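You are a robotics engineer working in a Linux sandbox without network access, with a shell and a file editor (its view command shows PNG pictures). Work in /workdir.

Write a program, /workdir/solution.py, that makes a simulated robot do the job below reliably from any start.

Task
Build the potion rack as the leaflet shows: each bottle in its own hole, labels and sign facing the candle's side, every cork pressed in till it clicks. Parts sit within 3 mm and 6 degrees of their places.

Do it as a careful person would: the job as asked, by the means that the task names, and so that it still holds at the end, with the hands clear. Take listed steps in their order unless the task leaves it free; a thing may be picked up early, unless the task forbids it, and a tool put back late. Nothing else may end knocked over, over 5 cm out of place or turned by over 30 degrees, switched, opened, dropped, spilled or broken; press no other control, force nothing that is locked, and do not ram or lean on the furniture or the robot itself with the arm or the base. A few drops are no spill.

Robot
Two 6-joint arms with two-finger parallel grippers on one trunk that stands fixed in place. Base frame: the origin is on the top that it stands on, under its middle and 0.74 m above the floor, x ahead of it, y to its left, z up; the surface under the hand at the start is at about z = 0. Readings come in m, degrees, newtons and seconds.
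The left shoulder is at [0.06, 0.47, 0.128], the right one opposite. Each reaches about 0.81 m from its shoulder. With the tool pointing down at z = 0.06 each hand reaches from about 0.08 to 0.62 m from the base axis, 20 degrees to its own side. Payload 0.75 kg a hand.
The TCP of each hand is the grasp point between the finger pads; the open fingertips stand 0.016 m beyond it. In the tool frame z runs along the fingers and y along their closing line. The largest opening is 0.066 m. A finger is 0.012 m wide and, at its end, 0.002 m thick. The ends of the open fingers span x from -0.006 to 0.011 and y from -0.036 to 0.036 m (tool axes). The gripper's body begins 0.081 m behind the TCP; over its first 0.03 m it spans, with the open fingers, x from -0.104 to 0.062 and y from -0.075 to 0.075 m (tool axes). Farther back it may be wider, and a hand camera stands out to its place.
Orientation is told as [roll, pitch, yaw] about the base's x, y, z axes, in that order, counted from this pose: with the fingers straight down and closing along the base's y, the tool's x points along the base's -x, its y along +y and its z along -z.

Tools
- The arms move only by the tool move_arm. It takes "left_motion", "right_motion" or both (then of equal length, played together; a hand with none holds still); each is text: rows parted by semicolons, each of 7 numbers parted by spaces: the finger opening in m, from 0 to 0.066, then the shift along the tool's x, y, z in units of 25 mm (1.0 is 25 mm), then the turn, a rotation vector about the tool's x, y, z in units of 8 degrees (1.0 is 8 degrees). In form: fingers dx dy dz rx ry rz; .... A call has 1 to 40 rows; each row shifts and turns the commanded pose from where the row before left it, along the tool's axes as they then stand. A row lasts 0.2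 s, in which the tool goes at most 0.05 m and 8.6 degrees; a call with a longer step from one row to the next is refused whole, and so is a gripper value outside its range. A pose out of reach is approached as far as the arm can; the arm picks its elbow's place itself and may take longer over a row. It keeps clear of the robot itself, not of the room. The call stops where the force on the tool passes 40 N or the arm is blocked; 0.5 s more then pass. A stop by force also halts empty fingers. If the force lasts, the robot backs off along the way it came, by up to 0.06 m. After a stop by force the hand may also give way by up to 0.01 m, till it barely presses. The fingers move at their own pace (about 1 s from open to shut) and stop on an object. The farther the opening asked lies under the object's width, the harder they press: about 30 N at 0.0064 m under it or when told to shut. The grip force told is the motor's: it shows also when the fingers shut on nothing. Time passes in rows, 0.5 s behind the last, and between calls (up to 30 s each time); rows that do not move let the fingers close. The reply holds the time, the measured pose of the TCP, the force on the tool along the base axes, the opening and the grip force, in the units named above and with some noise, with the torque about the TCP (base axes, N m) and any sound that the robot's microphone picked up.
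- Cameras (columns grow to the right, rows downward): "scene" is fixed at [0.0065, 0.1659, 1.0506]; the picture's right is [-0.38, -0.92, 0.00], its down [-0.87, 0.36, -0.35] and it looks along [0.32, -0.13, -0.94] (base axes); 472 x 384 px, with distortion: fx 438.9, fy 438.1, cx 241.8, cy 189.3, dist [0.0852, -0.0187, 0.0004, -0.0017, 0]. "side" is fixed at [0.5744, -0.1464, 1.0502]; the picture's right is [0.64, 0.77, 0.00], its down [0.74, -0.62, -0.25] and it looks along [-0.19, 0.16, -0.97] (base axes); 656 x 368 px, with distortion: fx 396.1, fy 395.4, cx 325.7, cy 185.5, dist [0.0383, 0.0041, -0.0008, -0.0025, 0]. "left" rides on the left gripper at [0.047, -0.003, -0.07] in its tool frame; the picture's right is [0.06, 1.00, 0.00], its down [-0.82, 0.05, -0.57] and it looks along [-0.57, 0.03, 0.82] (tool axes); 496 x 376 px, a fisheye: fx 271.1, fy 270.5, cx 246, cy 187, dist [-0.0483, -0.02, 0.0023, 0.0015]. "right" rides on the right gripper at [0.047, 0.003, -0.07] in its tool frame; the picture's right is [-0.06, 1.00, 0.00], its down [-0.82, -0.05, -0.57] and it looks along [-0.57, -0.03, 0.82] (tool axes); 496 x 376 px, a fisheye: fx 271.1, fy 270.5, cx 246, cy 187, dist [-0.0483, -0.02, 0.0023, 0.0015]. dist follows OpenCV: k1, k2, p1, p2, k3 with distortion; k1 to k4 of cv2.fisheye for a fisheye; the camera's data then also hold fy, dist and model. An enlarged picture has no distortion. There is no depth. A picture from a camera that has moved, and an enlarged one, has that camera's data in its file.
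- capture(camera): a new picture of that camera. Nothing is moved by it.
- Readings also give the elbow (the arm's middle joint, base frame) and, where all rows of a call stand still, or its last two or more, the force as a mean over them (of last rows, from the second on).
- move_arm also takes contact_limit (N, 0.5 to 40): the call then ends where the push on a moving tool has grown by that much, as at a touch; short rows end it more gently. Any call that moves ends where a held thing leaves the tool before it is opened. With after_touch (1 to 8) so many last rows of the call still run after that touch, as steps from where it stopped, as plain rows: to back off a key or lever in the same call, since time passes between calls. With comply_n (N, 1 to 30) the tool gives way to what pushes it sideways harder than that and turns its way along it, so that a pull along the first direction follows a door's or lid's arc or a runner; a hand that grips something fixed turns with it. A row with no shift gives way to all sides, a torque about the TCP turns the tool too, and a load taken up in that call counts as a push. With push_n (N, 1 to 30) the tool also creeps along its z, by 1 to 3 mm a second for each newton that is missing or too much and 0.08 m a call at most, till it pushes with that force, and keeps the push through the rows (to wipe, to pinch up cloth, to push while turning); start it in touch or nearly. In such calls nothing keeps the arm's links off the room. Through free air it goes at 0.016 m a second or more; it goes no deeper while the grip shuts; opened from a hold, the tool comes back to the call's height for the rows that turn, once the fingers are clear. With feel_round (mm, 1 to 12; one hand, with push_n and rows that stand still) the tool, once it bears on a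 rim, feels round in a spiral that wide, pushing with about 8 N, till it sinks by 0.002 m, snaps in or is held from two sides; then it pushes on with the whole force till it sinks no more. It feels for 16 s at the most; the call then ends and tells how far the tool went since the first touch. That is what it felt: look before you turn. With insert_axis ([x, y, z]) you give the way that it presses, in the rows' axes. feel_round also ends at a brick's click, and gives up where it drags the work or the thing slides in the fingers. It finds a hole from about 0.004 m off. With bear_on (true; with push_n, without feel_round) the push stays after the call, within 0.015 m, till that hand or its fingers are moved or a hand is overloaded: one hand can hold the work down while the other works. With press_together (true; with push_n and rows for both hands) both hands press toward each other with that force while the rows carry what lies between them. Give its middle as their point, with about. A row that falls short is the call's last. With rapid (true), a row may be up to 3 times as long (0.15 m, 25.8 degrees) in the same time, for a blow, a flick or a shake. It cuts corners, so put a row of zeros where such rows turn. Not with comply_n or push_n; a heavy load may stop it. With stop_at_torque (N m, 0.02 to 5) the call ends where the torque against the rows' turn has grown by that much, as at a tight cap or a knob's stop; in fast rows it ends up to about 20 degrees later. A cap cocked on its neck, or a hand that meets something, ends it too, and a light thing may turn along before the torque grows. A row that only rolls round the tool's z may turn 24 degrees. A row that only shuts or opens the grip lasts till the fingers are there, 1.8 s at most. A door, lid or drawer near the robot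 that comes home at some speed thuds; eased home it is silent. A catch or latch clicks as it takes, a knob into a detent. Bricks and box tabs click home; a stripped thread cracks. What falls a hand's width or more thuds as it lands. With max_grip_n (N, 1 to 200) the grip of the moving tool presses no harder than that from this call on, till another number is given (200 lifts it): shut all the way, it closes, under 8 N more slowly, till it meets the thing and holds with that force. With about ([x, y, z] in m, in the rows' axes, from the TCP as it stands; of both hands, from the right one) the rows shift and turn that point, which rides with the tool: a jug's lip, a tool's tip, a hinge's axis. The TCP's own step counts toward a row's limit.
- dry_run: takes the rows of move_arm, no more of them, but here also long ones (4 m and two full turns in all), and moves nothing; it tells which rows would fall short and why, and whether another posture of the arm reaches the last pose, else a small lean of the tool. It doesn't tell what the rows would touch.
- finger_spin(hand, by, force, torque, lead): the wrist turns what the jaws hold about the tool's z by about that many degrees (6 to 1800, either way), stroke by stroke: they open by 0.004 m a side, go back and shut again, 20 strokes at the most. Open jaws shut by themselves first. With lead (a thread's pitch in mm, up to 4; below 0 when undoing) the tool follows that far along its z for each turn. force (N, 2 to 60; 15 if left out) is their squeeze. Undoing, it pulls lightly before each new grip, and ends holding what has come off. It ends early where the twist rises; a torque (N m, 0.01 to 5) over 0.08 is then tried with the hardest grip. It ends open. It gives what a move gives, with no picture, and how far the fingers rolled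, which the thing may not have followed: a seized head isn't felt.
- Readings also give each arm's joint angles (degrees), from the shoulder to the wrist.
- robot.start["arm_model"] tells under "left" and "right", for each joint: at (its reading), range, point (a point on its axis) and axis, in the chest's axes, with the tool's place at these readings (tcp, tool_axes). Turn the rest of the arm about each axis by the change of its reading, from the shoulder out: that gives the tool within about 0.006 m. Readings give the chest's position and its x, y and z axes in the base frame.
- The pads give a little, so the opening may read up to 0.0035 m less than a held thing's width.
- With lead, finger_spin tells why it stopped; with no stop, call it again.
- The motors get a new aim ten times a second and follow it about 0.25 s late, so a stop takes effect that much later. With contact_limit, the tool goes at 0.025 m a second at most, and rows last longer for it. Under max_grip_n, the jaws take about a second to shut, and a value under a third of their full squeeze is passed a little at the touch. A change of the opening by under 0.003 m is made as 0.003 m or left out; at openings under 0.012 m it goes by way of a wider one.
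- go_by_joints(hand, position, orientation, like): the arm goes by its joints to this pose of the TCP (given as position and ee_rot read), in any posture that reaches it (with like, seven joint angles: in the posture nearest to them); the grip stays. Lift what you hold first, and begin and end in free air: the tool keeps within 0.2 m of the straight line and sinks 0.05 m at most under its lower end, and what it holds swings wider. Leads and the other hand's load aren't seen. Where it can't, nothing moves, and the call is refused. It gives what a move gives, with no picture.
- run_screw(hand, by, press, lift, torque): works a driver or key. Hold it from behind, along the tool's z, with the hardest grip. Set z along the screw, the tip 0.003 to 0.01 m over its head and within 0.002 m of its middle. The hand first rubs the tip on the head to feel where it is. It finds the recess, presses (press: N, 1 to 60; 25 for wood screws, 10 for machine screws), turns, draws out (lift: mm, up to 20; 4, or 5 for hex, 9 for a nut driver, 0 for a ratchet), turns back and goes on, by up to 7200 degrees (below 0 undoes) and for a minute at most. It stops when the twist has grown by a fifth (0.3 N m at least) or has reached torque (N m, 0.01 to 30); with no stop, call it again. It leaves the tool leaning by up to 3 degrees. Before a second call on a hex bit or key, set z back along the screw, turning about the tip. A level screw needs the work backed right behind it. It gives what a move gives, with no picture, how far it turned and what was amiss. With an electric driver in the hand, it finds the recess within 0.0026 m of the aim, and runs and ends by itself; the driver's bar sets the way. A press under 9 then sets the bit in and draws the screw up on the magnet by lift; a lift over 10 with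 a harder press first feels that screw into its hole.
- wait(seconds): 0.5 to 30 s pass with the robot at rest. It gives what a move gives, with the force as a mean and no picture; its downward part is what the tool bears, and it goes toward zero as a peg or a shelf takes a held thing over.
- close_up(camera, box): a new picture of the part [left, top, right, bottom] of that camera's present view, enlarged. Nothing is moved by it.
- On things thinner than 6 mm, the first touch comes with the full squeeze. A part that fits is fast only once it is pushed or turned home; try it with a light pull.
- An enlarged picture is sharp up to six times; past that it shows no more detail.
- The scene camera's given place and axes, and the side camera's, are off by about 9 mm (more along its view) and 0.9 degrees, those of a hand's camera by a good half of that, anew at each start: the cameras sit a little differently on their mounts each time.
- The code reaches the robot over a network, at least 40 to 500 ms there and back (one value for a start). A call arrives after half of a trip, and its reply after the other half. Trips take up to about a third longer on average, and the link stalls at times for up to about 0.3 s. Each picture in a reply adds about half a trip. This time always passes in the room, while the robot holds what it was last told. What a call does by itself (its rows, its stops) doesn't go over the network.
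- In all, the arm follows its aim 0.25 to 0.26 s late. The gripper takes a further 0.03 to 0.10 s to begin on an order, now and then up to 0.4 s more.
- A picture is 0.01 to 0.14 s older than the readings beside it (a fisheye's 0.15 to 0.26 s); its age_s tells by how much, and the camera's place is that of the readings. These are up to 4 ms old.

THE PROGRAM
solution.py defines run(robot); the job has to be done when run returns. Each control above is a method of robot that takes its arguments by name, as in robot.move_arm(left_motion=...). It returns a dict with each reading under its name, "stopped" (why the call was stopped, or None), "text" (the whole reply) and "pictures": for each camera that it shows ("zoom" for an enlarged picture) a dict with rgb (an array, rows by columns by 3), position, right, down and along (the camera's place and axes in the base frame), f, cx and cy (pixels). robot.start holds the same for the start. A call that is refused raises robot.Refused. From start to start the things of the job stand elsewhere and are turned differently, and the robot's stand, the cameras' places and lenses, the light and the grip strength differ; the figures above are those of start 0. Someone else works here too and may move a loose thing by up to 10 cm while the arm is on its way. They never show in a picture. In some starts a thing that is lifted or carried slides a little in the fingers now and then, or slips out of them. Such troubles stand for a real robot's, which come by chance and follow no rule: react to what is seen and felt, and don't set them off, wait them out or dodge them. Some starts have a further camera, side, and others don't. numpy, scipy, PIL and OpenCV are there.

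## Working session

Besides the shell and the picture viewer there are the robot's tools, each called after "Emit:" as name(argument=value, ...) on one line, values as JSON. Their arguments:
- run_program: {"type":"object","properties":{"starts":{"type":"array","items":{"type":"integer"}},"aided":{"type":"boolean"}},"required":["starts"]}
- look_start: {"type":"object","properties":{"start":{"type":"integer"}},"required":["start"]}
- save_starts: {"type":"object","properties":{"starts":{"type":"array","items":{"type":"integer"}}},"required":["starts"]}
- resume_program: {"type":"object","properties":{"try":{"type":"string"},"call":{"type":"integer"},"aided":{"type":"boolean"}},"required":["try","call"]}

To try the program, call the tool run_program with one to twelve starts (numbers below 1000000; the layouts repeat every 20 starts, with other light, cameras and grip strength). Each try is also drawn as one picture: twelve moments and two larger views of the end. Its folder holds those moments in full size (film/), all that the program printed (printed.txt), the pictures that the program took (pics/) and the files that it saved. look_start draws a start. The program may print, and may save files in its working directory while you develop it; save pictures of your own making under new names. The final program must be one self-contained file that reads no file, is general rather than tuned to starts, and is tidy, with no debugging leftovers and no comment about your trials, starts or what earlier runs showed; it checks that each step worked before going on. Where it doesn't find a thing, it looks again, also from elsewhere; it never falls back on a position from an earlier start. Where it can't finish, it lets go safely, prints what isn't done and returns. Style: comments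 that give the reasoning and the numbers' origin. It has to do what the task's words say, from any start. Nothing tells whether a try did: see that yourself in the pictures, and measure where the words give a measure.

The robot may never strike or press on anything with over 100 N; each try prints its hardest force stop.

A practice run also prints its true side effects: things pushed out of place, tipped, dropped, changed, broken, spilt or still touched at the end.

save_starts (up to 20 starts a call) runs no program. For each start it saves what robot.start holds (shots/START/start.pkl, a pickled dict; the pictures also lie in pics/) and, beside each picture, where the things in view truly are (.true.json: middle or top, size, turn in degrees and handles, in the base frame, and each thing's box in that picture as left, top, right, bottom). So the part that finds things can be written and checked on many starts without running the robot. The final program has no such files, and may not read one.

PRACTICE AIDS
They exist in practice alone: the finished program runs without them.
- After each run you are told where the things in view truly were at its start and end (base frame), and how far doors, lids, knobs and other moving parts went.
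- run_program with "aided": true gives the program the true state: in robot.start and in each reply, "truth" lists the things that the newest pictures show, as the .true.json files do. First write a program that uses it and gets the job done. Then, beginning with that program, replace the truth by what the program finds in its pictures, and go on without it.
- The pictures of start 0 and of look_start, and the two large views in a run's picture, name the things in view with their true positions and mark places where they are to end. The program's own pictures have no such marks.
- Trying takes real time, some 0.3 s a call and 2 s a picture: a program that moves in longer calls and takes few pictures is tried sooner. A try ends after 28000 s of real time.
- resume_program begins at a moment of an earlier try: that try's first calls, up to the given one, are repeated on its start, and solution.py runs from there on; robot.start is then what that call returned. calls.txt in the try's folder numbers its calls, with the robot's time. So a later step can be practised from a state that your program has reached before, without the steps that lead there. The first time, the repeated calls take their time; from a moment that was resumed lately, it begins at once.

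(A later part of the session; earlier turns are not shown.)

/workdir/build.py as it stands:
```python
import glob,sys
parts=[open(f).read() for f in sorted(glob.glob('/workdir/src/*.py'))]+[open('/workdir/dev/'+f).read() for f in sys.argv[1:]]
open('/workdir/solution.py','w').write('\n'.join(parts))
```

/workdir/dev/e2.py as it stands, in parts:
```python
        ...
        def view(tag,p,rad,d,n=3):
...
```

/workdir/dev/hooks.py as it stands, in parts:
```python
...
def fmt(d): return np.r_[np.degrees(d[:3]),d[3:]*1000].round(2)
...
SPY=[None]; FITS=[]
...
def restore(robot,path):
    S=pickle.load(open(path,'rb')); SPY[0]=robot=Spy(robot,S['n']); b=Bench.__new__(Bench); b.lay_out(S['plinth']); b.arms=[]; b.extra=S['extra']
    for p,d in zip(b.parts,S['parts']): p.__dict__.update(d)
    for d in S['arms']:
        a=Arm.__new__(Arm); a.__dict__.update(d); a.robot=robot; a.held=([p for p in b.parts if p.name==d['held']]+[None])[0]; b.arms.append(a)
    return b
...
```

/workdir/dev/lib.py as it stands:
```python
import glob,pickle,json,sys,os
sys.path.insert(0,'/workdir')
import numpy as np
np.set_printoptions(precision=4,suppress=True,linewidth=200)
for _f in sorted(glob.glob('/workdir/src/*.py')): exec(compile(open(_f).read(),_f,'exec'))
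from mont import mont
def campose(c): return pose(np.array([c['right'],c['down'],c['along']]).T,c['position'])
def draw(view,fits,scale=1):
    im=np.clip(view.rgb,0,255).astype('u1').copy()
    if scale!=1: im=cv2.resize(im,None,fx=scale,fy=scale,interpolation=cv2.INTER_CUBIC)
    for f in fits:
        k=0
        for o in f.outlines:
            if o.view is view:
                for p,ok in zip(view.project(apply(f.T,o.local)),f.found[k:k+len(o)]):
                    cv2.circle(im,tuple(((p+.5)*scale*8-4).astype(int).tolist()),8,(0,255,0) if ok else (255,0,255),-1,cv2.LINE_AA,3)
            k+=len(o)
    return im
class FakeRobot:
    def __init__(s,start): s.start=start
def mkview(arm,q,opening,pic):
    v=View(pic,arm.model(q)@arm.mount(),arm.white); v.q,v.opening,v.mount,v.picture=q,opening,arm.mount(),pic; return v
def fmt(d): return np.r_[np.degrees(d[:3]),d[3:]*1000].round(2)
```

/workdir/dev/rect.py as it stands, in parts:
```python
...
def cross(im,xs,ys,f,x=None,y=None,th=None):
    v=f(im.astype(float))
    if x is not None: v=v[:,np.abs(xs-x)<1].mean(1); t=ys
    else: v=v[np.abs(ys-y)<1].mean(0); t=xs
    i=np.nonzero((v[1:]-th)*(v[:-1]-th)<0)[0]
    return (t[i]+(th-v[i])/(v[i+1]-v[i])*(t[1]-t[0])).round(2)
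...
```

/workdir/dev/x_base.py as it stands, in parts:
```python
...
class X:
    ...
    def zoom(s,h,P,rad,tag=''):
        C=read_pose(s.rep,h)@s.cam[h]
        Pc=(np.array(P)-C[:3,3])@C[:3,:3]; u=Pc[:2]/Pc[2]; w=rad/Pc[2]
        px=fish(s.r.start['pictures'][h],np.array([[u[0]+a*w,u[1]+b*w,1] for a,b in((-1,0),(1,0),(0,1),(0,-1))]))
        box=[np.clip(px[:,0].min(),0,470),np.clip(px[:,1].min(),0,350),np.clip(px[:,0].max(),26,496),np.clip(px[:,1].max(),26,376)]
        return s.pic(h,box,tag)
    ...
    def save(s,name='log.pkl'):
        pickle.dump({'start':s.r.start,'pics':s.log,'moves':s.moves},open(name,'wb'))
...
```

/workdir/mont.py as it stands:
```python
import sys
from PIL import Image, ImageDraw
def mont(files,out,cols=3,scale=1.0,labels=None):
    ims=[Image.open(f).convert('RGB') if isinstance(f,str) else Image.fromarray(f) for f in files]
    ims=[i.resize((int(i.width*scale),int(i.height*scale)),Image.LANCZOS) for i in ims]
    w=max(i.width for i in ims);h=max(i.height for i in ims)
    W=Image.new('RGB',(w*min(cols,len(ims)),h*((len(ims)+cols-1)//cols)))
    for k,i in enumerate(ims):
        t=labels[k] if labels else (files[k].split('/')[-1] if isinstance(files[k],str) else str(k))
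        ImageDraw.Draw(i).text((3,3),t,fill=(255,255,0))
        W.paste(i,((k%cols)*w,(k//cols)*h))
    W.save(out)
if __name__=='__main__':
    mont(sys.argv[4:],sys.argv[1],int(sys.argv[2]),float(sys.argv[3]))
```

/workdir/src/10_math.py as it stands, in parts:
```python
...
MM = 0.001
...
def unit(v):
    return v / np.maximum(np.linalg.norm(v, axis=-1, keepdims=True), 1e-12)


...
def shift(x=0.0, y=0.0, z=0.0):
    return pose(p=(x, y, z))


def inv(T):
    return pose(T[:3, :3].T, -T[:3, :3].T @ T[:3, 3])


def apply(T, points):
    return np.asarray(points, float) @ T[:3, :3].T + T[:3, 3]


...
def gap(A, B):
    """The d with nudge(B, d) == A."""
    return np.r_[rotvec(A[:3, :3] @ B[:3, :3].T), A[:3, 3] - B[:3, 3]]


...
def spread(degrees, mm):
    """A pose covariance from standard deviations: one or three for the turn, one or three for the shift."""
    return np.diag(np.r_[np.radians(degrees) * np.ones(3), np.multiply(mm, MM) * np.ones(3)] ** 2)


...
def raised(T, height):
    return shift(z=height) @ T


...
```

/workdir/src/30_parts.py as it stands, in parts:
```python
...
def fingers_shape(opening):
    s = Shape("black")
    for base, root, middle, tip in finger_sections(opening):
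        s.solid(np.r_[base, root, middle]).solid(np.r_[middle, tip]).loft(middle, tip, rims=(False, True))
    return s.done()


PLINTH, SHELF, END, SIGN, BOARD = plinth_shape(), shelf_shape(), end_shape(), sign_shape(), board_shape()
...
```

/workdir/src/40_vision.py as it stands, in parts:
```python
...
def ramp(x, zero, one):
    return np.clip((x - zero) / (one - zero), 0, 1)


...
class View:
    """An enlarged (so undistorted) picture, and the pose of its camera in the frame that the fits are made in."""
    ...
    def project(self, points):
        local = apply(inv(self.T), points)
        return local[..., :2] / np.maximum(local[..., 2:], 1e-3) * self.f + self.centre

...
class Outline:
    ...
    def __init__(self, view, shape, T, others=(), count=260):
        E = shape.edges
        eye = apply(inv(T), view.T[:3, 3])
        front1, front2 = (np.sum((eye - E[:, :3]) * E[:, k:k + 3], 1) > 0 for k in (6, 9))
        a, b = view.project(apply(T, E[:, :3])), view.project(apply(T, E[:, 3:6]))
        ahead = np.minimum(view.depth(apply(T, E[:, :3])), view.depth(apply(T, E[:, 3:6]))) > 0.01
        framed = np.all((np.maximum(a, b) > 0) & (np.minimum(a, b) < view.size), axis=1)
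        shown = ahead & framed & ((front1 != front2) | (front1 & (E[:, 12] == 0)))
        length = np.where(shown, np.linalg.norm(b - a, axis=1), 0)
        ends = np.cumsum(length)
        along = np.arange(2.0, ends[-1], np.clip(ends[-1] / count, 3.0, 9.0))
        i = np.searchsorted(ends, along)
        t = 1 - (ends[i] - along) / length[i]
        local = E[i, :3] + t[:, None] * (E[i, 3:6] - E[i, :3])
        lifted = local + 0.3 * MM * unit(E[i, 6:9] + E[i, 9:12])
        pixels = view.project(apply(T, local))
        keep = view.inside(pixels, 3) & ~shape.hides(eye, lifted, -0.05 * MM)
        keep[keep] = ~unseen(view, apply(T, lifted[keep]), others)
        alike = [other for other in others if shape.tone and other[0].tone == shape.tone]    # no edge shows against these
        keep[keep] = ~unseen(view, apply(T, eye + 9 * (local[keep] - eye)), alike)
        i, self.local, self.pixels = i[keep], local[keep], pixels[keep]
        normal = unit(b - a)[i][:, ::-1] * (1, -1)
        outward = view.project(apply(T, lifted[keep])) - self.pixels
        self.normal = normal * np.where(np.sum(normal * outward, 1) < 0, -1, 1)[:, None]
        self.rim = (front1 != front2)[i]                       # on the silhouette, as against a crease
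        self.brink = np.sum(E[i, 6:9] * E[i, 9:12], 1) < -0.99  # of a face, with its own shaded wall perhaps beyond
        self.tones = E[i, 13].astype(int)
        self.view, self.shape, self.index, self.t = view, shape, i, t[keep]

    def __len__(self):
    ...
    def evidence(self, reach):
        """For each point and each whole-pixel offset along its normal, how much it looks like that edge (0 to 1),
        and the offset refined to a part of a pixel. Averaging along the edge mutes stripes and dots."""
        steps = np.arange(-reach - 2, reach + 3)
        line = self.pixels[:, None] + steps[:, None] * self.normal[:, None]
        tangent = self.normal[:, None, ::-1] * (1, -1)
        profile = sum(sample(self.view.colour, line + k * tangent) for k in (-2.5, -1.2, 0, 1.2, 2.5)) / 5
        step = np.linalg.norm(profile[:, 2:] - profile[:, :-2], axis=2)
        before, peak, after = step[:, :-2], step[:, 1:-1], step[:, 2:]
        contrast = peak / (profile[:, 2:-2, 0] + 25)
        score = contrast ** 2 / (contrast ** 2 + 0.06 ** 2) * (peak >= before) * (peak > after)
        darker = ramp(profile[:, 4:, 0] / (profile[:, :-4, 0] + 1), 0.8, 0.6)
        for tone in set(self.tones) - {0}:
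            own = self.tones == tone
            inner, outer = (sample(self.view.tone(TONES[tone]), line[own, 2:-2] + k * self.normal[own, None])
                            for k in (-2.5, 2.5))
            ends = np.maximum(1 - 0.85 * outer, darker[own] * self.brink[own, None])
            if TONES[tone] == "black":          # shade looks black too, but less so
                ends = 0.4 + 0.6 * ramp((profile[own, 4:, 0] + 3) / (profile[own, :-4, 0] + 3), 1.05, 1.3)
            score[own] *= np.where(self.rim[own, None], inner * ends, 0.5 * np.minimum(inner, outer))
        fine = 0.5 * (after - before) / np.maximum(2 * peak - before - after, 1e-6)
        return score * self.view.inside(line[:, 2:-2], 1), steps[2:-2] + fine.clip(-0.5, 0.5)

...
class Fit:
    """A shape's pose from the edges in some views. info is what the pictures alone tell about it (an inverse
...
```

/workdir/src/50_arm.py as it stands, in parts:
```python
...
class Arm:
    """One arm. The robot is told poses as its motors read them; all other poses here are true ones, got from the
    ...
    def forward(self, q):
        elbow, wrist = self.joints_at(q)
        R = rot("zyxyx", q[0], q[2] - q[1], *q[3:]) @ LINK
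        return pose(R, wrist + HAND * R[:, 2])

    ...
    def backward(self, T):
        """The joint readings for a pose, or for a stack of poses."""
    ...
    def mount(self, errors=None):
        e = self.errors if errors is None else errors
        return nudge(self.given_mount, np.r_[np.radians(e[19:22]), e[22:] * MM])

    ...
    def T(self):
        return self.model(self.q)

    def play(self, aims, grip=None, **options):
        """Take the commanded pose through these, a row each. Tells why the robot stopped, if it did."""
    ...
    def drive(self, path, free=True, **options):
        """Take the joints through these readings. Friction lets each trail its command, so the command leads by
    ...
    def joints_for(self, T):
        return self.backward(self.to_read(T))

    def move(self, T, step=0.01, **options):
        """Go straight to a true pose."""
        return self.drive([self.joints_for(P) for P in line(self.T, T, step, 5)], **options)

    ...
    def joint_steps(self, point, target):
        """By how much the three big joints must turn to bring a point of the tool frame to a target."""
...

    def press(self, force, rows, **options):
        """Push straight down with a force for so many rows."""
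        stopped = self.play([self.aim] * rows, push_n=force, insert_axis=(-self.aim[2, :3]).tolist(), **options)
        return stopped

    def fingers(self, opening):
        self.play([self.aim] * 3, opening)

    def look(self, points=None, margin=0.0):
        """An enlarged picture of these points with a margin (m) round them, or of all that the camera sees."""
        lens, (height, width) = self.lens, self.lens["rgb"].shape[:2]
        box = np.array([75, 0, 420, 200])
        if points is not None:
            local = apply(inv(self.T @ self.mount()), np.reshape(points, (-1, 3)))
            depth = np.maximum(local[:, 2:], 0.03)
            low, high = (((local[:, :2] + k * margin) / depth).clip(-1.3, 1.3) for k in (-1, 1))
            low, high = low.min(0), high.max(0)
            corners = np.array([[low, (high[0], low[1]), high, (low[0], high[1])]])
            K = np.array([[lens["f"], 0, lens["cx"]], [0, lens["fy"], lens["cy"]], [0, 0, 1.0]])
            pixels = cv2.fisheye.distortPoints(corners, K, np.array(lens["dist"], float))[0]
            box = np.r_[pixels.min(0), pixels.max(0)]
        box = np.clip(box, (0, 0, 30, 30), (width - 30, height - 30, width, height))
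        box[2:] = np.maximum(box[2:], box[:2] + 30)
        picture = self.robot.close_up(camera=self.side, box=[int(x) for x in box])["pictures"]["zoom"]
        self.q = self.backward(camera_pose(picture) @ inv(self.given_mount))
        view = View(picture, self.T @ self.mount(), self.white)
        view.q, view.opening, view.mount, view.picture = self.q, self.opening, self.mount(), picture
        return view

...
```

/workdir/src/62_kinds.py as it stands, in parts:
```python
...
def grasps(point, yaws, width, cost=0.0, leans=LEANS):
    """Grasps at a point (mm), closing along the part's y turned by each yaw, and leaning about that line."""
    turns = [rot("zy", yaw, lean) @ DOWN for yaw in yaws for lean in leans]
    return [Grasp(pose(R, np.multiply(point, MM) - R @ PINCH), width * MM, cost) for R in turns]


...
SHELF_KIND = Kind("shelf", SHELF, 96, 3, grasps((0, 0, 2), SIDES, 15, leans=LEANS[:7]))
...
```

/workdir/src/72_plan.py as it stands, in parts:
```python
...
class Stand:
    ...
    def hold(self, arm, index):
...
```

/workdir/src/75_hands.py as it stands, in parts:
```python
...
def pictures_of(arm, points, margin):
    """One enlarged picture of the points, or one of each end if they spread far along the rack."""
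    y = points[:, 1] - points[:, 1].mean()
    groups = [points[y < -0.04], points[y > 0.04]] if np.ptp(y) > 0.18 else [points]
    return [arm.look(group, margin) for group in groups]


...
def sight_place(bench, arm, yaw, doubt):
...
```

Emit:
run_program(starts=[0], aided=true)

```text
start 0: the program ran to its end; ended at 227 s after 113 calls; force stops 0; side effects: po shelf is still touched; picture: runs/018_start0/film.png
truly, at the start (base frame, m): rack end middle [0.46, 0.275, 0.069], turned -90.0 degrees; rack end middle [0.46, -0.305, 0.069], turned -90.0 degrees; holed shelf middle [0.237, -0.015, 0.018], turned -90.0 degrees; potion bottle middle [0.574, 0.299, 0.033], turned -45.0 degrees; potion bottle middle [0.211, -0.394, 0.033], turned -139.0 degrees; potion bottle middle [0.264, 0.26, 0.041], turned 153.0 degrees; potion bottle middle [0.486, -0.163, 0.041], turned -86.0 degrees; potions sign middle [0.47, -0.015, 0.027], turned -90.0 degrees; resin candle middle [0.563, -0.291, 0.03], turned 22.0 degrees; cork stopper middle [0.171, -0.088, 0.01], turned 13.0 degrees; cork stopper middle [0.219, -0.275, 0.018], turned 14.0 degrees; cork stopper middle [0.374, 0.2, 0.018], turned 121.0 degrees; cork stopper middle [0.305, -0.228, 0.018], turned 58.0 degrees; potion rack plinth middle [0.335, -0.015, 0.015], turned -90.0 degrees; potion project board middle [0.355, -0.015, 0.008], turned -90.0 degrees; potion leaflet middle [0.616, -0.015, 0.133], turned -90.0 degrees
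truly, at the end (base frame, m): rack end middle [0.347, 0.082, 0.074], turned -90.0 degrees; rack end middle [0.347, -0.112, 0.074], turned -90.0 degrees; holed shelf middle [0.346, -0.015, 0.141], turned -90.0 degrees; potion bottle middle [0.574, 0.299, 0.033], turned -45.0 degrees; potion bottle middle [0.211, -0.394, 0.033], turned -139.0 degrees; potion bottle middle [0.264, 0.26, 0.041], turned 153.0 degrees; potion bottle middle [0.486, -0.163, 0.041], turned -86.0 degrees; potions sign middle [0.47, -0.015, 0.027], turned -90.0 degrees; resin candle middle [0.563, -0.291, 0.03], turned 22.0 degrees; cork stopper middle [0.171, -0.088, 0.01], turned 13.0 degrees; cork stopper middle [0.219, -0.275, 0.018], turned 14.0 degrees; cork stopper middle [0.374, 0.2, 0.018], turned 121.0 degrees; cork stopper middle [0.305, -0.228, 0.018], turned 58.0 degrees; potion rack plinth middle [0.335, -0.015, 0.015], turned -90.0 degrees; potion project board middle [0.355, -0.015, 0.008], turned -90.0 degrees; purple t-shirt middle [0.333, 0.479, 0.032], its own corners (two of the hem, then the upper outer ends) [[0.254, 0.475, 0.001], [0.326, 0.483, 0.001], [0.382, 0.381, 0.001], [0.278, 0.556, 0.001]], the middle of its top edge [0.417, 0.457, 0.005], 20% lying open
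0.98 0.98 0.98 0.98 0.99 0.99 0.98 0.27 0.98 0.95 0.99 0.93 0.96 0.96 
CHECKPOINT cal call 39
right end plan 0.0 ('right', array([0., 0., 0.]), 0.022, 0.022) 0.01
   pre right end 0.93 [ 0.15 -0.12  0.07  0.47 -1.57 -2.02]
   at grasp [0.13 0.02 0.1  0.29 0.02 0.06] 0 [0.13 0.02 0.1  0.29 0.02 0.06]
   hold right end 0.84 [-0.67 -0.2  -0.64 -0.48  0.91 -0.47]
   hold right end 0.97 [ 0.11  0.16 -0.13  0.02 -0.17  0.14]
   rack 1.0 [ 0.07  0.02 -0.02 -0.55 -0.78 -1.26] [0.39 0.45 0.19 0.32 0.14 0.81]
   hover [ 0.09  0.27  0.04 -1.87  0.86  0.15] 7 [ 0.29  0.16 -0.55  0.16 -0.33 -0.69]
CHECKPOINT right_end call 57
   pressed [ 1.56 -0.87 -0.51  2.67  2.86  8.88] [ 1.07 -0.93  0.    1.25  0.86 25.29] [3.4 4.9 8.5] right joints allow a turn about the tool's z of: [120.0, -220.0]
   felt [ 2.78 -2.07 -1.55  4.15  3.72  6.89] [2.2 0.8 7.6] right joints allow a turn about the tool's z of: [120.0, -220.0] | the right tool went since the first touch: [-0.0003, -0.0009, -0.0015]
left end plan 0.0 ('left', array([0., 0., 0.]), 0.022, 0.022) 0.01
   pre left end 0.99 [-0.72  0.47  0.28 -2.91  0.26 -3.85]
   at grasp [-0.02  0.08 -0.07  0.61 -0.22 -0.42] 0 [-0.02  0.08 -0.07  0.61 -0.22 -0.42]
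   hold left end 0.92 [ 0.87  0.13  1.35 -0.82  0.82  0.28]
   hold left end 0.87 [-0.24  0.09  0.23 -0.04  0.22  0.08]
   rack 0.99 [-0.16 -0.03  0.26  3.25  0.62  1.56] [0.42 0.49 0.21 1.04 0.37 2.26]
   hover [ 0.22 -0.07 -0.06  0.8   1.12 -0.67] 8 [ 0.03 -0.19 -0.15 -0.34  0.23  0.21]
CHECKPOINT left_end call 80
   pressed [-0.89 -0.87 -0.13  1.54 -2.56  6.15] [-1.81 -1.36  0.17  1.6  -1.61 32.16] [ 2.6 -4.4  4.8] left joints allow a turn about the tool's z of: [230.0, -110.0]
   felt [-2.98 -2.65  0.56  4.03 -5.24  4.33] [ 4.3 -3.8 15. ] left joints allow a turn about the tool's z of: [230.0, -110.0] | the left tool went since the first touch: [0.0002, -0.0007, -0.0014]
shelf plan 0.82 ('right', array([180.,   0.,   0.]), 0.031, 0.031) 0.06
   pre shelf 0.86 [ 0.13 -0.49 -0.25 -1.1   0.1  -2.3 ]
   at grasp [ 1.09 -0.72  0.05 -0.18  2.55 -5.65] 7 [ 1.89 -1.13  0.18 -0.51 -0.19 -0.52]
   hold shelf 0.93 [ 0.35  0.18 -0.07  0.19 -0.1  -0.21]
   hold shelf 0.75 [ 1.41  0.38  0.03  0.69 -0.02  4.84]
   rack 0.98 [ 0.05 -0.4   0.05 -1.29 -0.4  -1.24] [0.21 0.12 0.09 0.12 0.21 0.39]
   host right end 0.9 [-0.03  0.18 -0.02]
   host left end 0.92 [ 0.11 -0.41  0.04]
   hover [ 1.48 -0.69 -0.05 -4.46 -3.03 -4.62] 8 [ 2.17 -1.32 -0.6  -0.08  0.16 -0.24]
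CHECKPOINT shelf call 113
```

```bash
cd /workdir && python - <<'E'
p='src/50_arm.py'; s=open(p).read()
a=s.index("    def press(self")
s=s[:a]+'''    def push_joints(self, steps, rows=1, share=0.5):
        """Turn joints by small steps, and by a share of the slack if they aren't yet pulling that way."""
        aim, way = self.backward(self.aim), np.sign(steps)
        aim += share * way * np.maximum(way * (self.q + np.where(way > 0, self.trail[1], self.trail[0]) - aim), 0)
        return self.play([self.forward(aim + np.multiply(steps, (i + 1) / rows)) for i in range(rows)])

    def relax(self, joints):
        aim = self.backward(self.aim)
        aim[joints] = (self.q + self.trail.mean(0))[joints]
        self.play([self.forward(aim)])

    def line_up(self, point, target, within, above):
        for self.count in range(24):
            steps, J = self.joint_steps(point, target)
            lever = np.linalg.norm(J, axis=0)
            steps[1] += above / lever[1]
            off = np.abs(steps) * np.linalg.norm(np.cross(J.T, J[:, 1] / lever[1]), axis=1) > within
            off[1] = steps[1] * lever[1] < -1.5 * MM or steps[1] * lever[1] > 0.7 * above
            if not off.any():
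                return True
            self.push_joints(np.r_[0.7 * steps * off, 0, 0, 0])
        return False

'''+s[a:]
open(p,'w').write(s)
E
cat > dev/e7.py <<'E'
def run(robot):
    b=restore(robot,'/workdir/runs/018_start0/ck_right_end.pkl'); a=b.arms[0]; goal=b.extra; rng=np.random.default_rng(0); tip=a.hold[:3,3]
    for trial in range(12):
        G=shift(*rng.normal(size=3)*.003)@raised(goal,.035)
        a.move(raised(G,.035)@inv(a.hold)); q=a.joints_for(G@inv(a.hold))
        a.drive([a.q+(q+[0,1.3,0,0,0,0]-a.q)*t for t in(.33,.66,1)]); s0,J=a.joint_steps(tip,G[:3,3]); n=np.linalg.norm(np.cross(J.T,unit(J[:,1])),axis=1); n[1]=np.linalg.norm(J[:,1]); n*=1000
        a.line_up(tip,G[:3,3],.0004,.003); s1,J=a.joint_steps(tip,G[:3,3]); c=a.count; lag=a.backward(a.aim)-a.q
        if trial%2: a.relax([0,2,3,4,5])
        s2,J=a.joint_steps(tip,G[:3,3])
        a.push_joints([0,-.6,0,0,0,0],3); s3,J=a.joint_steps(tip,G[:3,3])
        print(trial%2,(s0*n).round(1),c,(s1*n).round(1),'lag',lag[1:3].round(2),'relax',(s2*n).round(1),'drop',(s3*n).round(1),fmt(gap(a.T@a.hold,G))[:3])
    print(a.trail)
E
python build.py hooks.py e7.py
```

```text
(no output)
```

Emit:
resume_program(try="018_start0", call=57)

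```text
start 0: the program ran to its end; ended at 235 s after 119 calls; force stops 0; side effects: po end1 is still touched; picture: runs/019_start0/film.png
truly, at the start (base frame, m): rack end middle [0.46, 0.275, 0.069], turned -90.0 degrees; rack end middle [0.46, -0.305, 0.069], turned -90.0 degrees; holed shelf middle [0.237, -0.015, 0.018], turned -90.0 degrees; potion bottle middle [0.574, 0.299, 0.033], turned -45.0 degrees; potion bottle middle [0.211, -0.394, 0.033], turned -139.0 degrees; potion bottle middle [0.264, 0.26, 0.041], turned 153.0 degrees; potion bottle middle [0.486, -0.163, 0.041], turned -86.0 degrees; potions sign middle [0.47, -0.015, 0.027], turned -90.0 degrees; resin candle middle [0.563, -0.291, 0.03], turned 22.0 degrees; cork stopper middle [0.171, -0.088, 0.01], turned 13.0 degrees; cork stopper middle [0.219, -0.275, 0.018], turned 14.0 degrees; cork stopper middle [0.374, 0.2, 0.018], turned 121.0 degrees; cork stopper middle [0.305, -0.228, 0.018], turned 58.0 degrees; potion rack plinth middle [0.335, -0.015, 0.015], turned -90.0 degrees; potion project board middle [0.355, -0.015, 0.008], turned -90.0 degrees; potion leaflet middle [0.616, -0.015, 0.133], turned -90.0 degrees
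truly, at the end (base frame, m): rack end middle [0.46, 0.275, 0.069], turned -90.0 degrees; rack end middle [0.348, -0.113, 0.102], turned -90.0 degrees; holed shelf middle [0.237, -0.015, 0.018], turned -90.0 degrees; potion bottle middle [0.574, 0.299, 0.033], turned -45.0 degrees; potion bottle middle [0.211, -0.394, 0.033], turned -139.0 degrees; potion bottle middle [0.264, 0.26, 0.041], turned 153.0 degrees; potion bottle middle [0.486, -0.163, 0.041], turned -86.0 degrees; potions sign middle [0.47, -0.015, 0.027], turned -90.0 degrees; resin candle middle [0.563, -0.291, 0.03], turned 22.0 degrees; cork stopper middle [0.171, -0.088, 0.01], turned 13.0 degrees; cork stopper middle [0.219, -0.275, 0.018], turned 14.0 degrees; cork stopper middle [0.374, 0.2, 0.018], turned 121.0 degrees; cork stopper middle [0.305, -0.228, 0.018], turned 58.0 degrees; potion rack plinth middle [0.335, -0.015, 0.015], turned -90.0 degrees; potion project board middle [0.355, -0.015, 0.008], turned -90.0 degrees; purple t-shirt middle [0.333, 0.479, 0.032], its own corners (two of the hem, then the upper outer ends) [[0.254, 0.475, 0.001], [0.326, 0.483, 0.001], [0.382, 0.381, 0.001], [0.278, 0.556, 0.001]], the middle of its top edge [0.417, 0.457, 0.005], 20% lying open
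0 [-0.2 -6.8 -0.1] 14 [ 0.3 -1.4 -0.3] lag [ 1.9  -1.22] relax [ 0.3 -1.4 -0.3] drop [ 0.6 -1.2  0.6] [ 0.48 -0.54  0.15]
1 [-1.  -7.7  0.8] 4 [-0.1 -3.9  0.4] lag [ 0.03 -0.76] relax [-0.1 -3.4  0.4] drop [-0.5  1.5  0.7] [-0.03 -0.34  0.04]
0 [-1.7 -9.9 -0.3] 3 [-0.1 -3.3 -0.4] lag [-0.13 -0.51] relax [-0.1 -3.3 -0.4] drop [ 0.6  2.9 -1.1] [-0.2   0.28  0.04]
1 [-0.9 -7.9 -1. ] 7 [ 0.  -1.9  0.1] lag [ 0.26 -1.05] relax [-0.4 -1.5  0.4] drop [-0.5  0.1 -0. ] [ 0.49  0.16 -0.15]
0 [ 1.1 -8.6 -0.6] 8 [-0.1 -1.4 -0. ] lag [ 0.16 -0.52] relax [-0.1 -1.4 -0. ] drop [-0.  -0.2 -2.1] [-0.14  0.05 -0.06]
1 [-1.  -9.6  0.3] 4 [ 0.2 -3.7 -0.1] lag [ 0.02 -0.64] relax [ 0.4 -3.2 -0.3] drop [ 0.4 -0.3 -0. ] [0.3  0.17 0.04]
0 [ 1.  -8.5 -0.2] 7 [ 0.  -1.2 -0.4] lag [ 0.4  -0.33] relax [ 0.  -1.2 -0.4] drop [-0.  -0.5 -0.8] [ 0.08 -0.24  0.04]
1 [-1.7 -8.1  0.4] 6 [-0.3 -4.3  0.2] lag [ 0.25 -0.56] relax [-0.6 -4.4  0.2] drop [-0.6 -1.6  1.1] [ 0.8  -0.22  0.06]
0 [ 1.2 -6.2  1.7] 4 [ 0.2 -3.9  0.2] lag [ 0.26 -0.31] relax [ 0.2 -3.9  0.2] drop [ 0.2  0.1 -0. ] [ 0.08 -0.33  0.04]
1 [-0.4 -9.   0.7] 7 [-0.3 -3.6 -0.2] lag [ 0.17 -0.35] relax [-0.4 -3.4 -0.2] drop [-0.4  0.5 -0.5] [-0.02 -0.14  0.14]
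0 [-0.1 -8.7  1.5] 6 [-0.2 -2.1  0.2] lag [ 0.17 -0.42] relax [-0.2 -2.1  0.2] drop [-0.4  1.9 -0.3] [-0.02 -0.04  0.14]
1 [ 2.1 -7.3 -0.8] 7 [-0.1 -3.5 -0.2] lag [ 0.18 -0.36] relax [ 0.  -3.7 -0.6] drop [ 0.2  1.1 -0.7] [ 0.19 -0.22  0.24]
[[ 0.037  0.231 -0.763 -0.223 -0.377 -0.061]
 [ 0.154  2.108  0.272  0.221  0.231  0.223]]
```

```bash
cd /workdir && ls runs/018_start0/ov; python mont.py pics/m.png 3 0.9 $(ls runs/018_start0/ov/*shelf* | head -4) $(ls runs/018_start0/pics/*zoom.png | tail -2)
```

```text
042_pre_right_end.jpg
047_hold_right_end.jpg
049_hold_right_end.jpg
049_rack_right_end.jpg
064_pre_left_end.jpg
069_hold_left_end.jpg
071_hold_left_end.jpg
071_rack_left_end.jpg
088_pre_shelf.jpg
101_hold_shelf.jpg
104_hold_shelf.jpg
104_host_left_end.jpg
104_host_right_end.jpg
104_rack_shelf.jpg
```

View /workdir/pics/m.png

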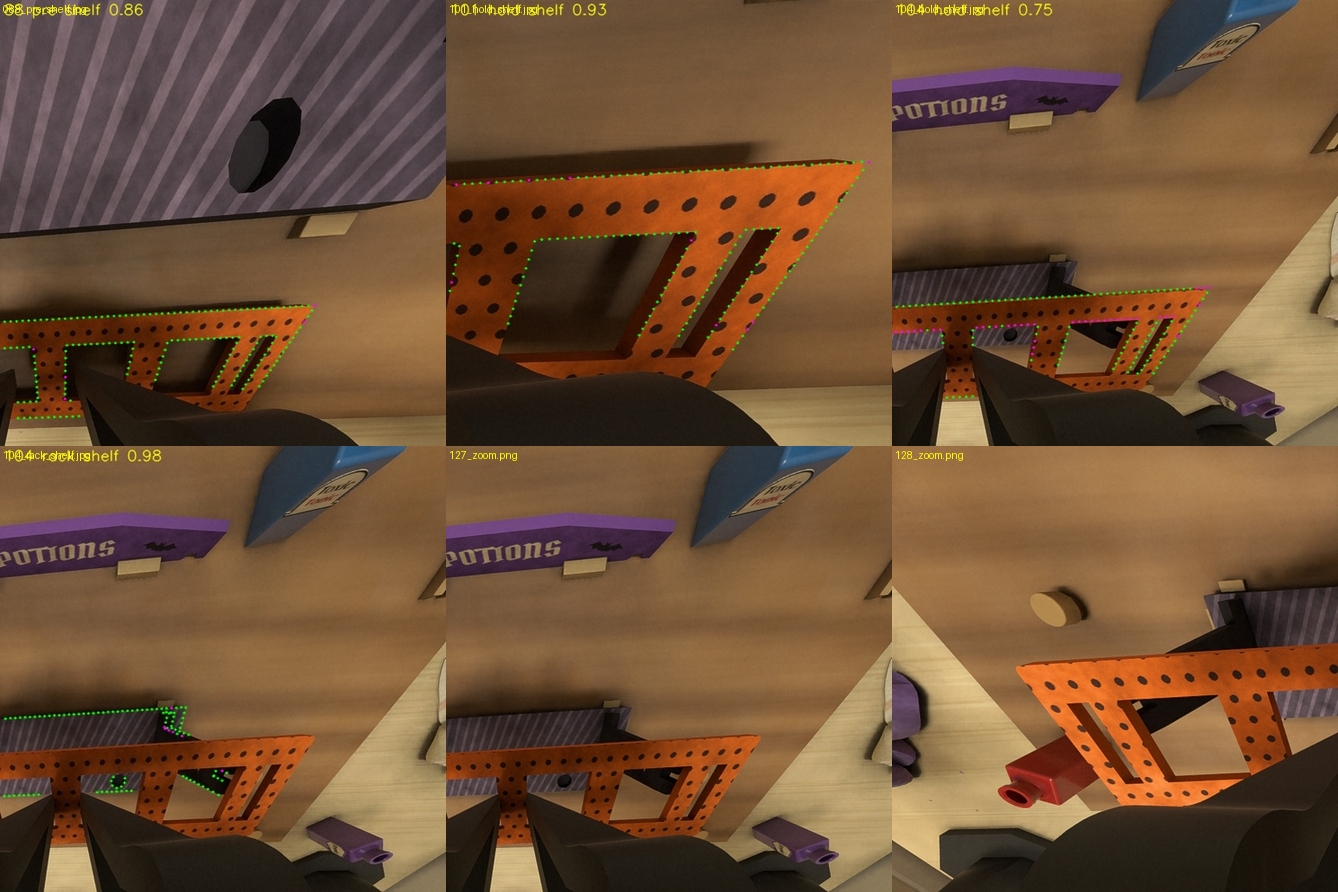

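```bash
cd /workdir && python - <<'E'
from PIL import Image
from mont import mont
import numpy as np, glob
a=Image.open('runs/018_start0/ov/104_hold_shelf.jpg').crop((0,300,380,496)).resize((1140,588),Image.LANCZOS)
a.save('pics/m.png')
E
grep -n "close_up" runs/018_start0/calls.txt | tail -8
```

```text
69:69 153.3 s close_up
71:71 157.1 s close_up
87:87 200.9 s close_up
88:88 201.1 s close_up
100:100 212.8 s close_up
101:101 212.9 s close_up
103:103 218.2 s close_up
104:104 218.3 s close_up
```

View /workdir/pics/m.png

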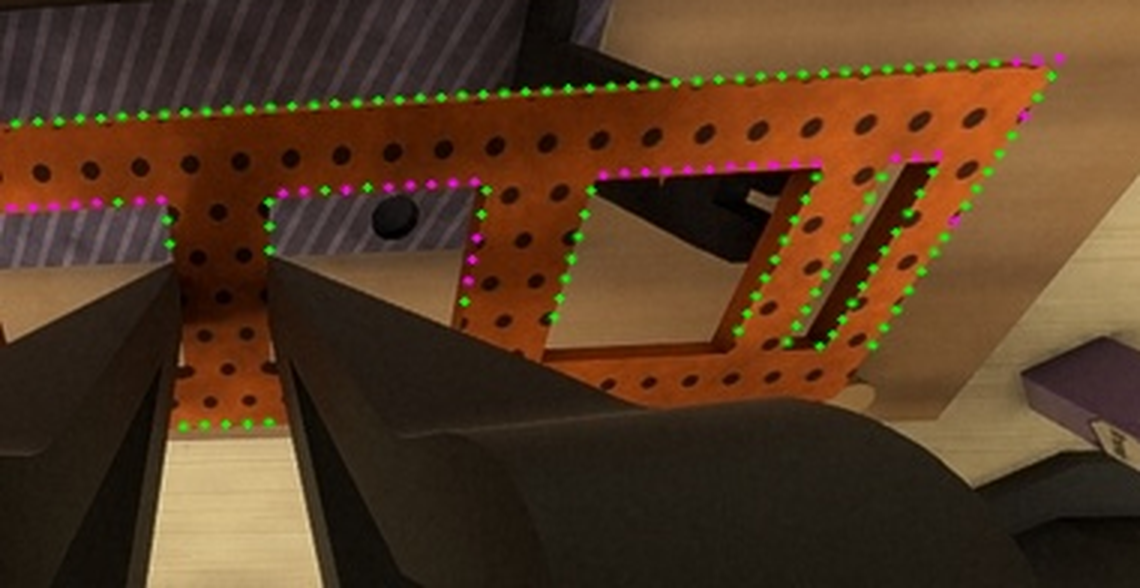

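```bash
cd /workdir && cat >> dev/lib.py <<'E'
def loadpic(f):
    from PIL import Image
    d=json.load(open(f.replace('.png','.json'))); d['rgb']=np.array(Image.open(f).convert('RGB')); return d
def loadarm(ck,i):
    S=pickle.load(open(ck,'rb')); a=Arm.__new__(Arm); a.__dict__.update(S['arms'][i]); return a,S
E
cd dev && cat > t1.py <<'E'
from lib import *
a,S=loadarm('../runs/018_start0/ck_shelf.pkl',0); fs=sorted(glob.glob('../runs/018_start0/pics/*zoom.png'))[-4:]; print(fs, a.opening)
H0=inv(SHELF_KIND.grasps[7].T); print(H0); ims=[]
for pair in (fs[:2],fs[2:]):
    vs=[View(loadpic(f),a.mount()) for f in pair]; oth=[(fingers_shape(a.opening),np.eye(4))]
    for G in (H0,a.hold):
        f=Fit(SHELF,G,spread(5,8),vs,oth,widths=(8,5,3,2,1.3,1,1)); print(f.support,fmt(gap(f.T,H0)),fmt(np.sqrt(np.diag(f.cov))))
    ims+=[draw(v,[f]) for v in vs]
mont(ims,'../pics/m.png',4,.75)
E
python t1.py
```

```text
['../runs/018_start0/pics/123_zoom.png', '../runs/018_start0/pics/124_zoom.png', '../runs/018_start0/pics/127_zoom.png', '../runs/018_start0/pics/128_zoom.png'] 0.0139
[[ 1.     -0.      0.      0.0025]
 [-0.     -1.      0.      0.    ]
 [ 0.      0.     -1.      0.013 ]
 [ 0.      0.      0.      1.    ]]
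0.7120743034055728 [-0.83 -0.94  0.24 -0.1  -0.92  1.16] [0.05 0.2  0.02 0.04 0.09 0.04]
0.6424242424242425 [-0.83 -0.92  0.25  0.73 -0.92  1.18] [0.05 0.2  0.02 0.04 0.09 0.04]
0.8175895765472313 [-0.11 -0.62 -0.05  0.52 -0.02  4.07] [0.07 0.29 0.06 0.08 0.12 0.06]
0.7322580645161291 [-0.11 -0.52  0.12  1.06 -0.03  4.08] [0.07 0.3  0.05 0.07 0.12 0.06]
```

```bash
cd /workdir && python - <<'E'
p='src/40_vision.py'; s=open(p).read()
s=s.replace('''        self.brink = np.sum(E[i, 6:9] * E[i, 9:12], 1) < -0.99  # of a face, with its own shaded wall perhaps beyond
''','''        self.brink = np.sum(E[i, 6:9] * E[i, 9:12], 1) < -0.99  # of a face, with its own shaded wall perhaps beyond
        below = view.project(apply(T, self.local - 4 * MM * E[i, 6:9])) - self.pixels
        self.walled = self.brink * ramp(np.sum(below * self.normal, 1), 1.5, 3)
''')
s=s.replace('''ends = np.maximum(1 - 0.85 * outer, darker[own] * self.brink[own, None])''','''ends = np.maximum((1 - 0.85 * outer) * (1 - 0.85 * self.walled[own, None]), darker[own] * self.brink[own, None])''')
open(p,'w').write(s)
p='src/50_arm.py'; s=open(p).read()
a=s.index("    def look(self"); b=s.index("        picture = self.robot.close_up")
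s=s[:a]+'''    def box_for(self, low, high):
        """The box in the fisheye picture whose corners, once undistorted, span from low to high (as tangents)."""
        lens = self.lens
        K, dist = np.array([[lens["f"], 0, lens["cx"]], [0, lens["fy"], lens["cy"]], [0, 0, 1.0]]), np.array(lens["dist"], float)
        asked, size = np.array([low, high]), np.array(lens["rgb"].shape[1::-1])
        for _ in range(6):
            box = cv2.fisheye.distortPoints(asked[None], K, dist)[0].clip([[0, 0], [30, 30]], [size - 30, size])
            got = cv2.fisheye.undistortPoints(np.array([list(itertools.product(*box.T))]), K, dist)[0]
            asked += 0.5 * np.clip([low - got.min(0), high - got.max(0)], -0.3, 0.3)
        return np.r_[box[0], np.maximum(box[1], box[0] + 30)]

    def look(self, points=None, margin=0.0):
        """An enlarged picture of these points with a margin (m) round them, or of all that lies before the fingers."""
        box = np.array([75, 0, 420, 200])
        if points is not None:
            local = apply(inv(self.T @ self.mount()), np.reshape(points, (-1, 3)))
            depth = np.maximum(local[:, 2:], 0.03)
            low, high = (((local[:, :2] + k * margin) / depth).clip((-1.3, -0.85), (1.3, 0.85)) for k in (-1, 1))
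            box = self.box_for(low.min(0), high.max(0))
'''+s[b:]
open(p,'w').write(s)
E
cd dev && python t1.py | tail -4; cd ..; cat > dev/e8.py <<'E'
def run(robot):
    b=restore(robot,'/workdir/runs/018_start0/ck_shelf.pkl'); a=b.arms[0]; goal=b.extra; p=a.held; a.hold=inv(SHELF_KIND.grasps[7].T)
    for trial in range(6):
        a.move(raised(goal,.096+.028)@inv(a.hold))
        goal=sight_place(b,a,np.eye(4),spread([.7,2,.7],[1.5,.4,1.5])); tip=a.hold[:3,3]; G=raised(goal,.096)
        q=a.joints_for(G@inv(a.hold))
        a.drive([a.q+(q+[0,1.3,0,0,0,0]-a.q)*t for t in(.33,.66,1)]); a.line_up(tip,G[:3,3],.0004,.004); print(trial,'lined',a.count,fmt(gap(a.T@a.hold,G)))
        for k in range(4):
            a.push_joints([0,-.5,0,0,0,0],3); print('    drop',fmt(gap(a.T@a.hold,G)),a.force)
        v=pictures_of(a,apply(a.T@a.hold,SHELF.points),.01)
        for i,x in enumerate(v): cv2.imwrite('ov/%03d_drop%d.jpg'%(SPY[0].n,i),x.picture['rgb'][...,::-1])
E
python build.py hooks.py e8.py
```

```text
0.9191616766467066 [-1.55 -0.94  0.1   0.36 -0.02 -0.81] [0.04 0.15 0.02 0.03 0.07 0.03]
0.6383647798742138 [-0.45 -0.9   0.33 -0.32 -1.37  2.18] [0.05 0.22 0.03 0.05 0.1  0.08]
0.7679738562091504 [-0.11 -0.55  0.07  0.39 -0.03  4.08] [0.07 0.29 0.06 0.08 0.12 0.06]
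0.7516339869281046 [-0.11 -0.54  0.08  0.37 -0.03  4.08] [0.07 0.29 0.06 0.08 0.12 0.06]
```

Emit:
resume_program(try="018_start0", call=113)

```text
start 0: the program ran to its end; ended at 385 s after 182 calls; force stops 0; side effects: po shelf is still touched; picture: runs/020_start0/film.png
truly, at the start (base frame, m): rack end middle [0.46, 0.275, 0.069], turned -90.0 degrees; rack end middle [0.46, -0.305, 0.069], turned -90.0 degrees; holed shelf middle [0.237, -0.015, 0.018], turned -90.0 degrees; potion bottle middle [0.574, 0.299, 0.033], turned -45.0 degrees; potion bottle middle [0.211, -0.394, 0.033], turned -139.0 degrees; potion bottle middle [0.264, 0.26, 0.041], turned 153.0 degrees; potion bottle middle [0.486, -0.163, 0.041], turned -86.0 degrees; potions sign middle [0.47, -0.015, 0.027], turned -90.0 degrees; resin candle middle [0.563, -0.291, 0.03], turned 22.0 degrees; cork stopper middle [0.171, -0.088, 0.01], turned 13.0 degrees; cork stopper middle [0.219, -0.275, 0.018], turned 14.0 degrees; cork stopper middle [0.374, 0.2, 0.018], turned 121.0 degrees; cork stopper middle [0.305, -0.228, 0.018], turned 58.0 degrees; potion rack plinth middle [0.335, -0.015, 0.015], turned -90.0 degrees; potion project board middle [0.355, -0.015, 0.008], turned -90.0 degrees; potion leaflet middle [0.616, -0.015, 0.133], turned -90.0 degrees
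truly, at the end (base frame, m): rack end middle [0.347, 0.082, 0.074], turned -90.0 degrees; rack end middle [0.348, -0.112, 0.074], turned -90.0 degrees; holed shelf middle [0.35, -0.012, 0.137], turned -90.0 degrees; potion bottle middle [0.574, 0.299, 0.033], turned -45.0 degrees; potion bottle middle [0.211, -0.394, 0.033], turned -139.0 degrees; potion bottle middle [0.264, 0.26, 0.041], turned 153.0 degrees; potion bottle middle [0.486, -0.163, 0.041], turned -86.0 degrees; potions sign middle [0.47, -0.015, 0.027], turned -90.0 degrees; resin candle middle [0.563, -0.291, 0.03], turned 22.0 degrees; cork stopper middle [0.171, -0.088, 0.01], turned 13.0 degrees; cork stopper middle [0.219, -0.275, 0.018], turned 14.0 degrees; cork stopper middle [0.374, 0.2, 0.018], turned 121.0 degrees; cork stopper middle [0.305, -0.228, 0.018], turned 58.0 degrees; potion rack plinth middle [0.335, -0.015, 0.015], turned -90.0 degrees; potion project board middle [0.355, -0.015, 0.008], turned -90.0 degrees; purple t-shirt middle [0.333, 0.479, 0.032], its own corners (two of the hem, then the upper outer ends) [[0.254, 0.475, 0.001], [0.326, 0.483, 0.001], [0.382, 0.381, 0.001], [0.278, 0.556, 0.001]], the middle of its top edge [0.417, 0.457, 0.005], 20% lying open
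 0.04 -0.05]
   host left end 0.82 [-0.36  2.02  0.12]
1 lined 19 [ 1.77 -1.12  0.04 -0.33  0.09  1.51]
    drop [ 1.97 -1.22  0.06  0.21  0.93 -1.02] [-0.4  2.5  1.9]
    drop [ 1.78 -1.02  0.04  0.17  0.48 -3.48] [-4.2 -7.6  0.4]
    drop [ 1.78 -1.02  0.04  0.37  1.17 -3.68] [-4.3 -6.7  3.8]
    drop [ 1.78 -1.02  0.04  0.48  1.67 -3.68] [-1.7  0.6 11. ]
   hold shelf 0.48 [-0.01 -0.24 -0.57 -0.14  1.47 -1.37]
   rack 0.96 [ 0.06 -0.66  0.15 -0.76 -0.31 -1.51] [0.11 0.06 0.04 0.06 0.1  0.18]
   host right end 0.86 [ 0.39  0.95 -0.05]
   host left end 0.92 [0.01 0.03 0.03]
2 lined 23 [ 2.2  -1.59 -0.27 -3.07 -3.13 -3.44]
    drop [ 2.5  -1.69 -0.25 -2.45 -1.96 -2.49] [-2.7 -3.5 -0.1]
    drop [ 2.41 -1.59 -0.25 -1.95 -1.1  -6.47] [-0.6 -2.3  1.3]
    drop [  1.62  -1.08  -0.31  -2.21  -1.3  -13.61] [-3.3 -7.2 -1.1]
    drop [  1.42  -0.97  -0.22  -1.61  -0.65 -17.76] [-3.2 -6.3 -1.4]
   hold shelf 0.21 [ 0.34 -0.92  0.12 -0.6   0.01  0.73]
   rack 0.95 [ 0.21 -0.22  0.07 -0.79 -0.46 -1.13] [0.1  0.06 0.04 0.06 0.11 0.2 ]
   host right end 0.81 [-0.16 -0.4   0.08]
   host left end 0.86 [-0.09  0.29  0.05]
3 lined 23 [ 3.66 -2.24 -0.44 -0.23 -0.02  5.56]
    drop [ 3.46 -2.14 -0.45  0.16  0.71  2.2 ] [-4.8 -6.2 -2.5]
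    drop [ 3.17 -1.94 -0.48  0.34  0.93 -1.94] [-2.4 -5.  -0.9]
    drop [ 2.78 -1.73 -0.42  0.32  1.12 -5.95] [-2.7 -3.2  0.5]
    drop [  2.48  -1.52  -0.44   0.9    1.44 -10.09] [-3.8 -7.   0.3]
   hold shelf 0.24 [-0.36  1.08 -0.02 -0.06  0.06  0.45]
   rack 0.87 [ 0.34 -0.65  0.06 -0.9  -0.95 -1.64] [0.14 0.1  0.04 0.06 0.14 0.19]
   host right end 0.78 [ 0.26  0.58 -0.01]
   host left end 0.74 [ 0.01 -1.12  0.06]
4 lined 23 [ 3.51 -1.74 -0.19 -1.24 -0.9   1.88]
    drop [ 3.61 -1.74 -0.19 -0.64 -0.08  1.46] [-3.3 -5.  -1.2]
    drop [ 3.22 -1.44 -0.22 -0.08  0.7  -4.55] [-4.7 -6.3 -2.8]
    drop [ 2.83 -1.23 -0.15  0.29  1.29 -7.57] [-2.6 -3.6  0.7]
    drop [ 2.63 -1.13 -0.16 -0.02  1.44 -9.83] [-0.5 -0.3  2.5]
   hold shelf 0.26 [ 0.25 -1.11  0.28 -0.32 -0.04 -0.25]
   rack 0.89 [-0.16 -0.99  0.1  -1.14 -0.09 -1.6 ] [0.11 0.07 0.04 0.06 0.11 0.2 ]
   host right end 0.67 [ 0.62  1.37 -0.19]
   host left end 0.78 [ 0.11 -0.3  -0.05]
5 lined 7 [ 3.62 -2.13 -0.49  0.19  0.2   4.73]
    drop [ 3.33 -1.92 -0.52  1.07  1.51  0.59] [-2.7 -4.5 -0.4]
    drop [ 3.23 -1.92 -0.43  1.39  1.87 -2.29] [-2.1 -3.9 -1.1]
    drop [ 2.44 -1.41 -0.51  0.91  0.97 -9.02] [-4.1 -7.3 -1.7]
    drop [  2.24  -1.31  -0.53   1.5    1.81 -12.17] [-5.6 -8.8 -1.1]
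```

```bash
cd /workdir && head -16 runs/020_start0/printed.txt; ls runs/020_start0/ov | head -12;  python mont.py pics/m.png 3 0.9 $(ls runs/020_start0/ov/*hold* | head -3) $(ls runs/020_start0/ov/*drop0* | head -3)
```

```text
   hold shelf 0.73 [-1.15  0.18  0.14  0.52 -0.03 -1.32]
   rack 0.95 [ 0.25 -0.51  0.1  -1.04 -0.37 -1.63] [0.11 0.07 0.04 0.06 0.11 0.19]
   host right end 0.88 [ 0.31  0.77 -0.06]
   host left end 0.87 [ 0.07 -0.27  0.03]
0 lined 23 [ 3.67 -1.91 -0.1  -1.4  -0.53  5.66]
    drop [ 3.48 -1.81 -0.11 -0.9   0.69  1.89] [-4.2 -6.1 -2.3]
    drop [ 3.38 -1.71 -0.12 -0.71  0.86  0.01] [-1.9 -3.4  2.4]
    drop [ 3.08 -1.5  -0.04 -0.85  0.98 -2.93] [-4.3 -7.4  1.9]
    drop [ 3.18 -1.61 -0.03 -0.62  2.   -3.06] [-4.7 -6.7  4.9]
   hold shelf 0.55 [-0.5  -0.99  0.41 -0.51 -0.7  -1.47]
   rack 0.8 [-1.04 -0.18  0.16 -1.04  1.1  -1.25] [0.12 0.09 0.05 0.07 0.14 0.25]
   host right end 0.74 [-0.12  0.04 -0.05]
   host left end 0.82 [-0.36  2.02  0.12]
1 lined 19 [ 1.77 -1.12  0.04 -0.33  0.09  1.51]
    drop [ 1.97 -1.22  0.06  0.21  0.93 -1.02] [-0.4  2.5  1.9]
    drop [ 1.78 -1.02  0.04  0.17  0.48 -3.48] [-4.2 -7.6  0.4]
116_hold_shelf.jpg
116_host_left_end.jpg
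116_host_right_end.jpg
116_rack_shelf.jpg
147_drop0.jpg
147_drop1.jpg
150_hold_shelf.jpg
150_host_left_end.jpg
150_host_right_end.jpg
150_rack_shelf.jpg
176_drop0.jpg
176_drop1.jpg
```

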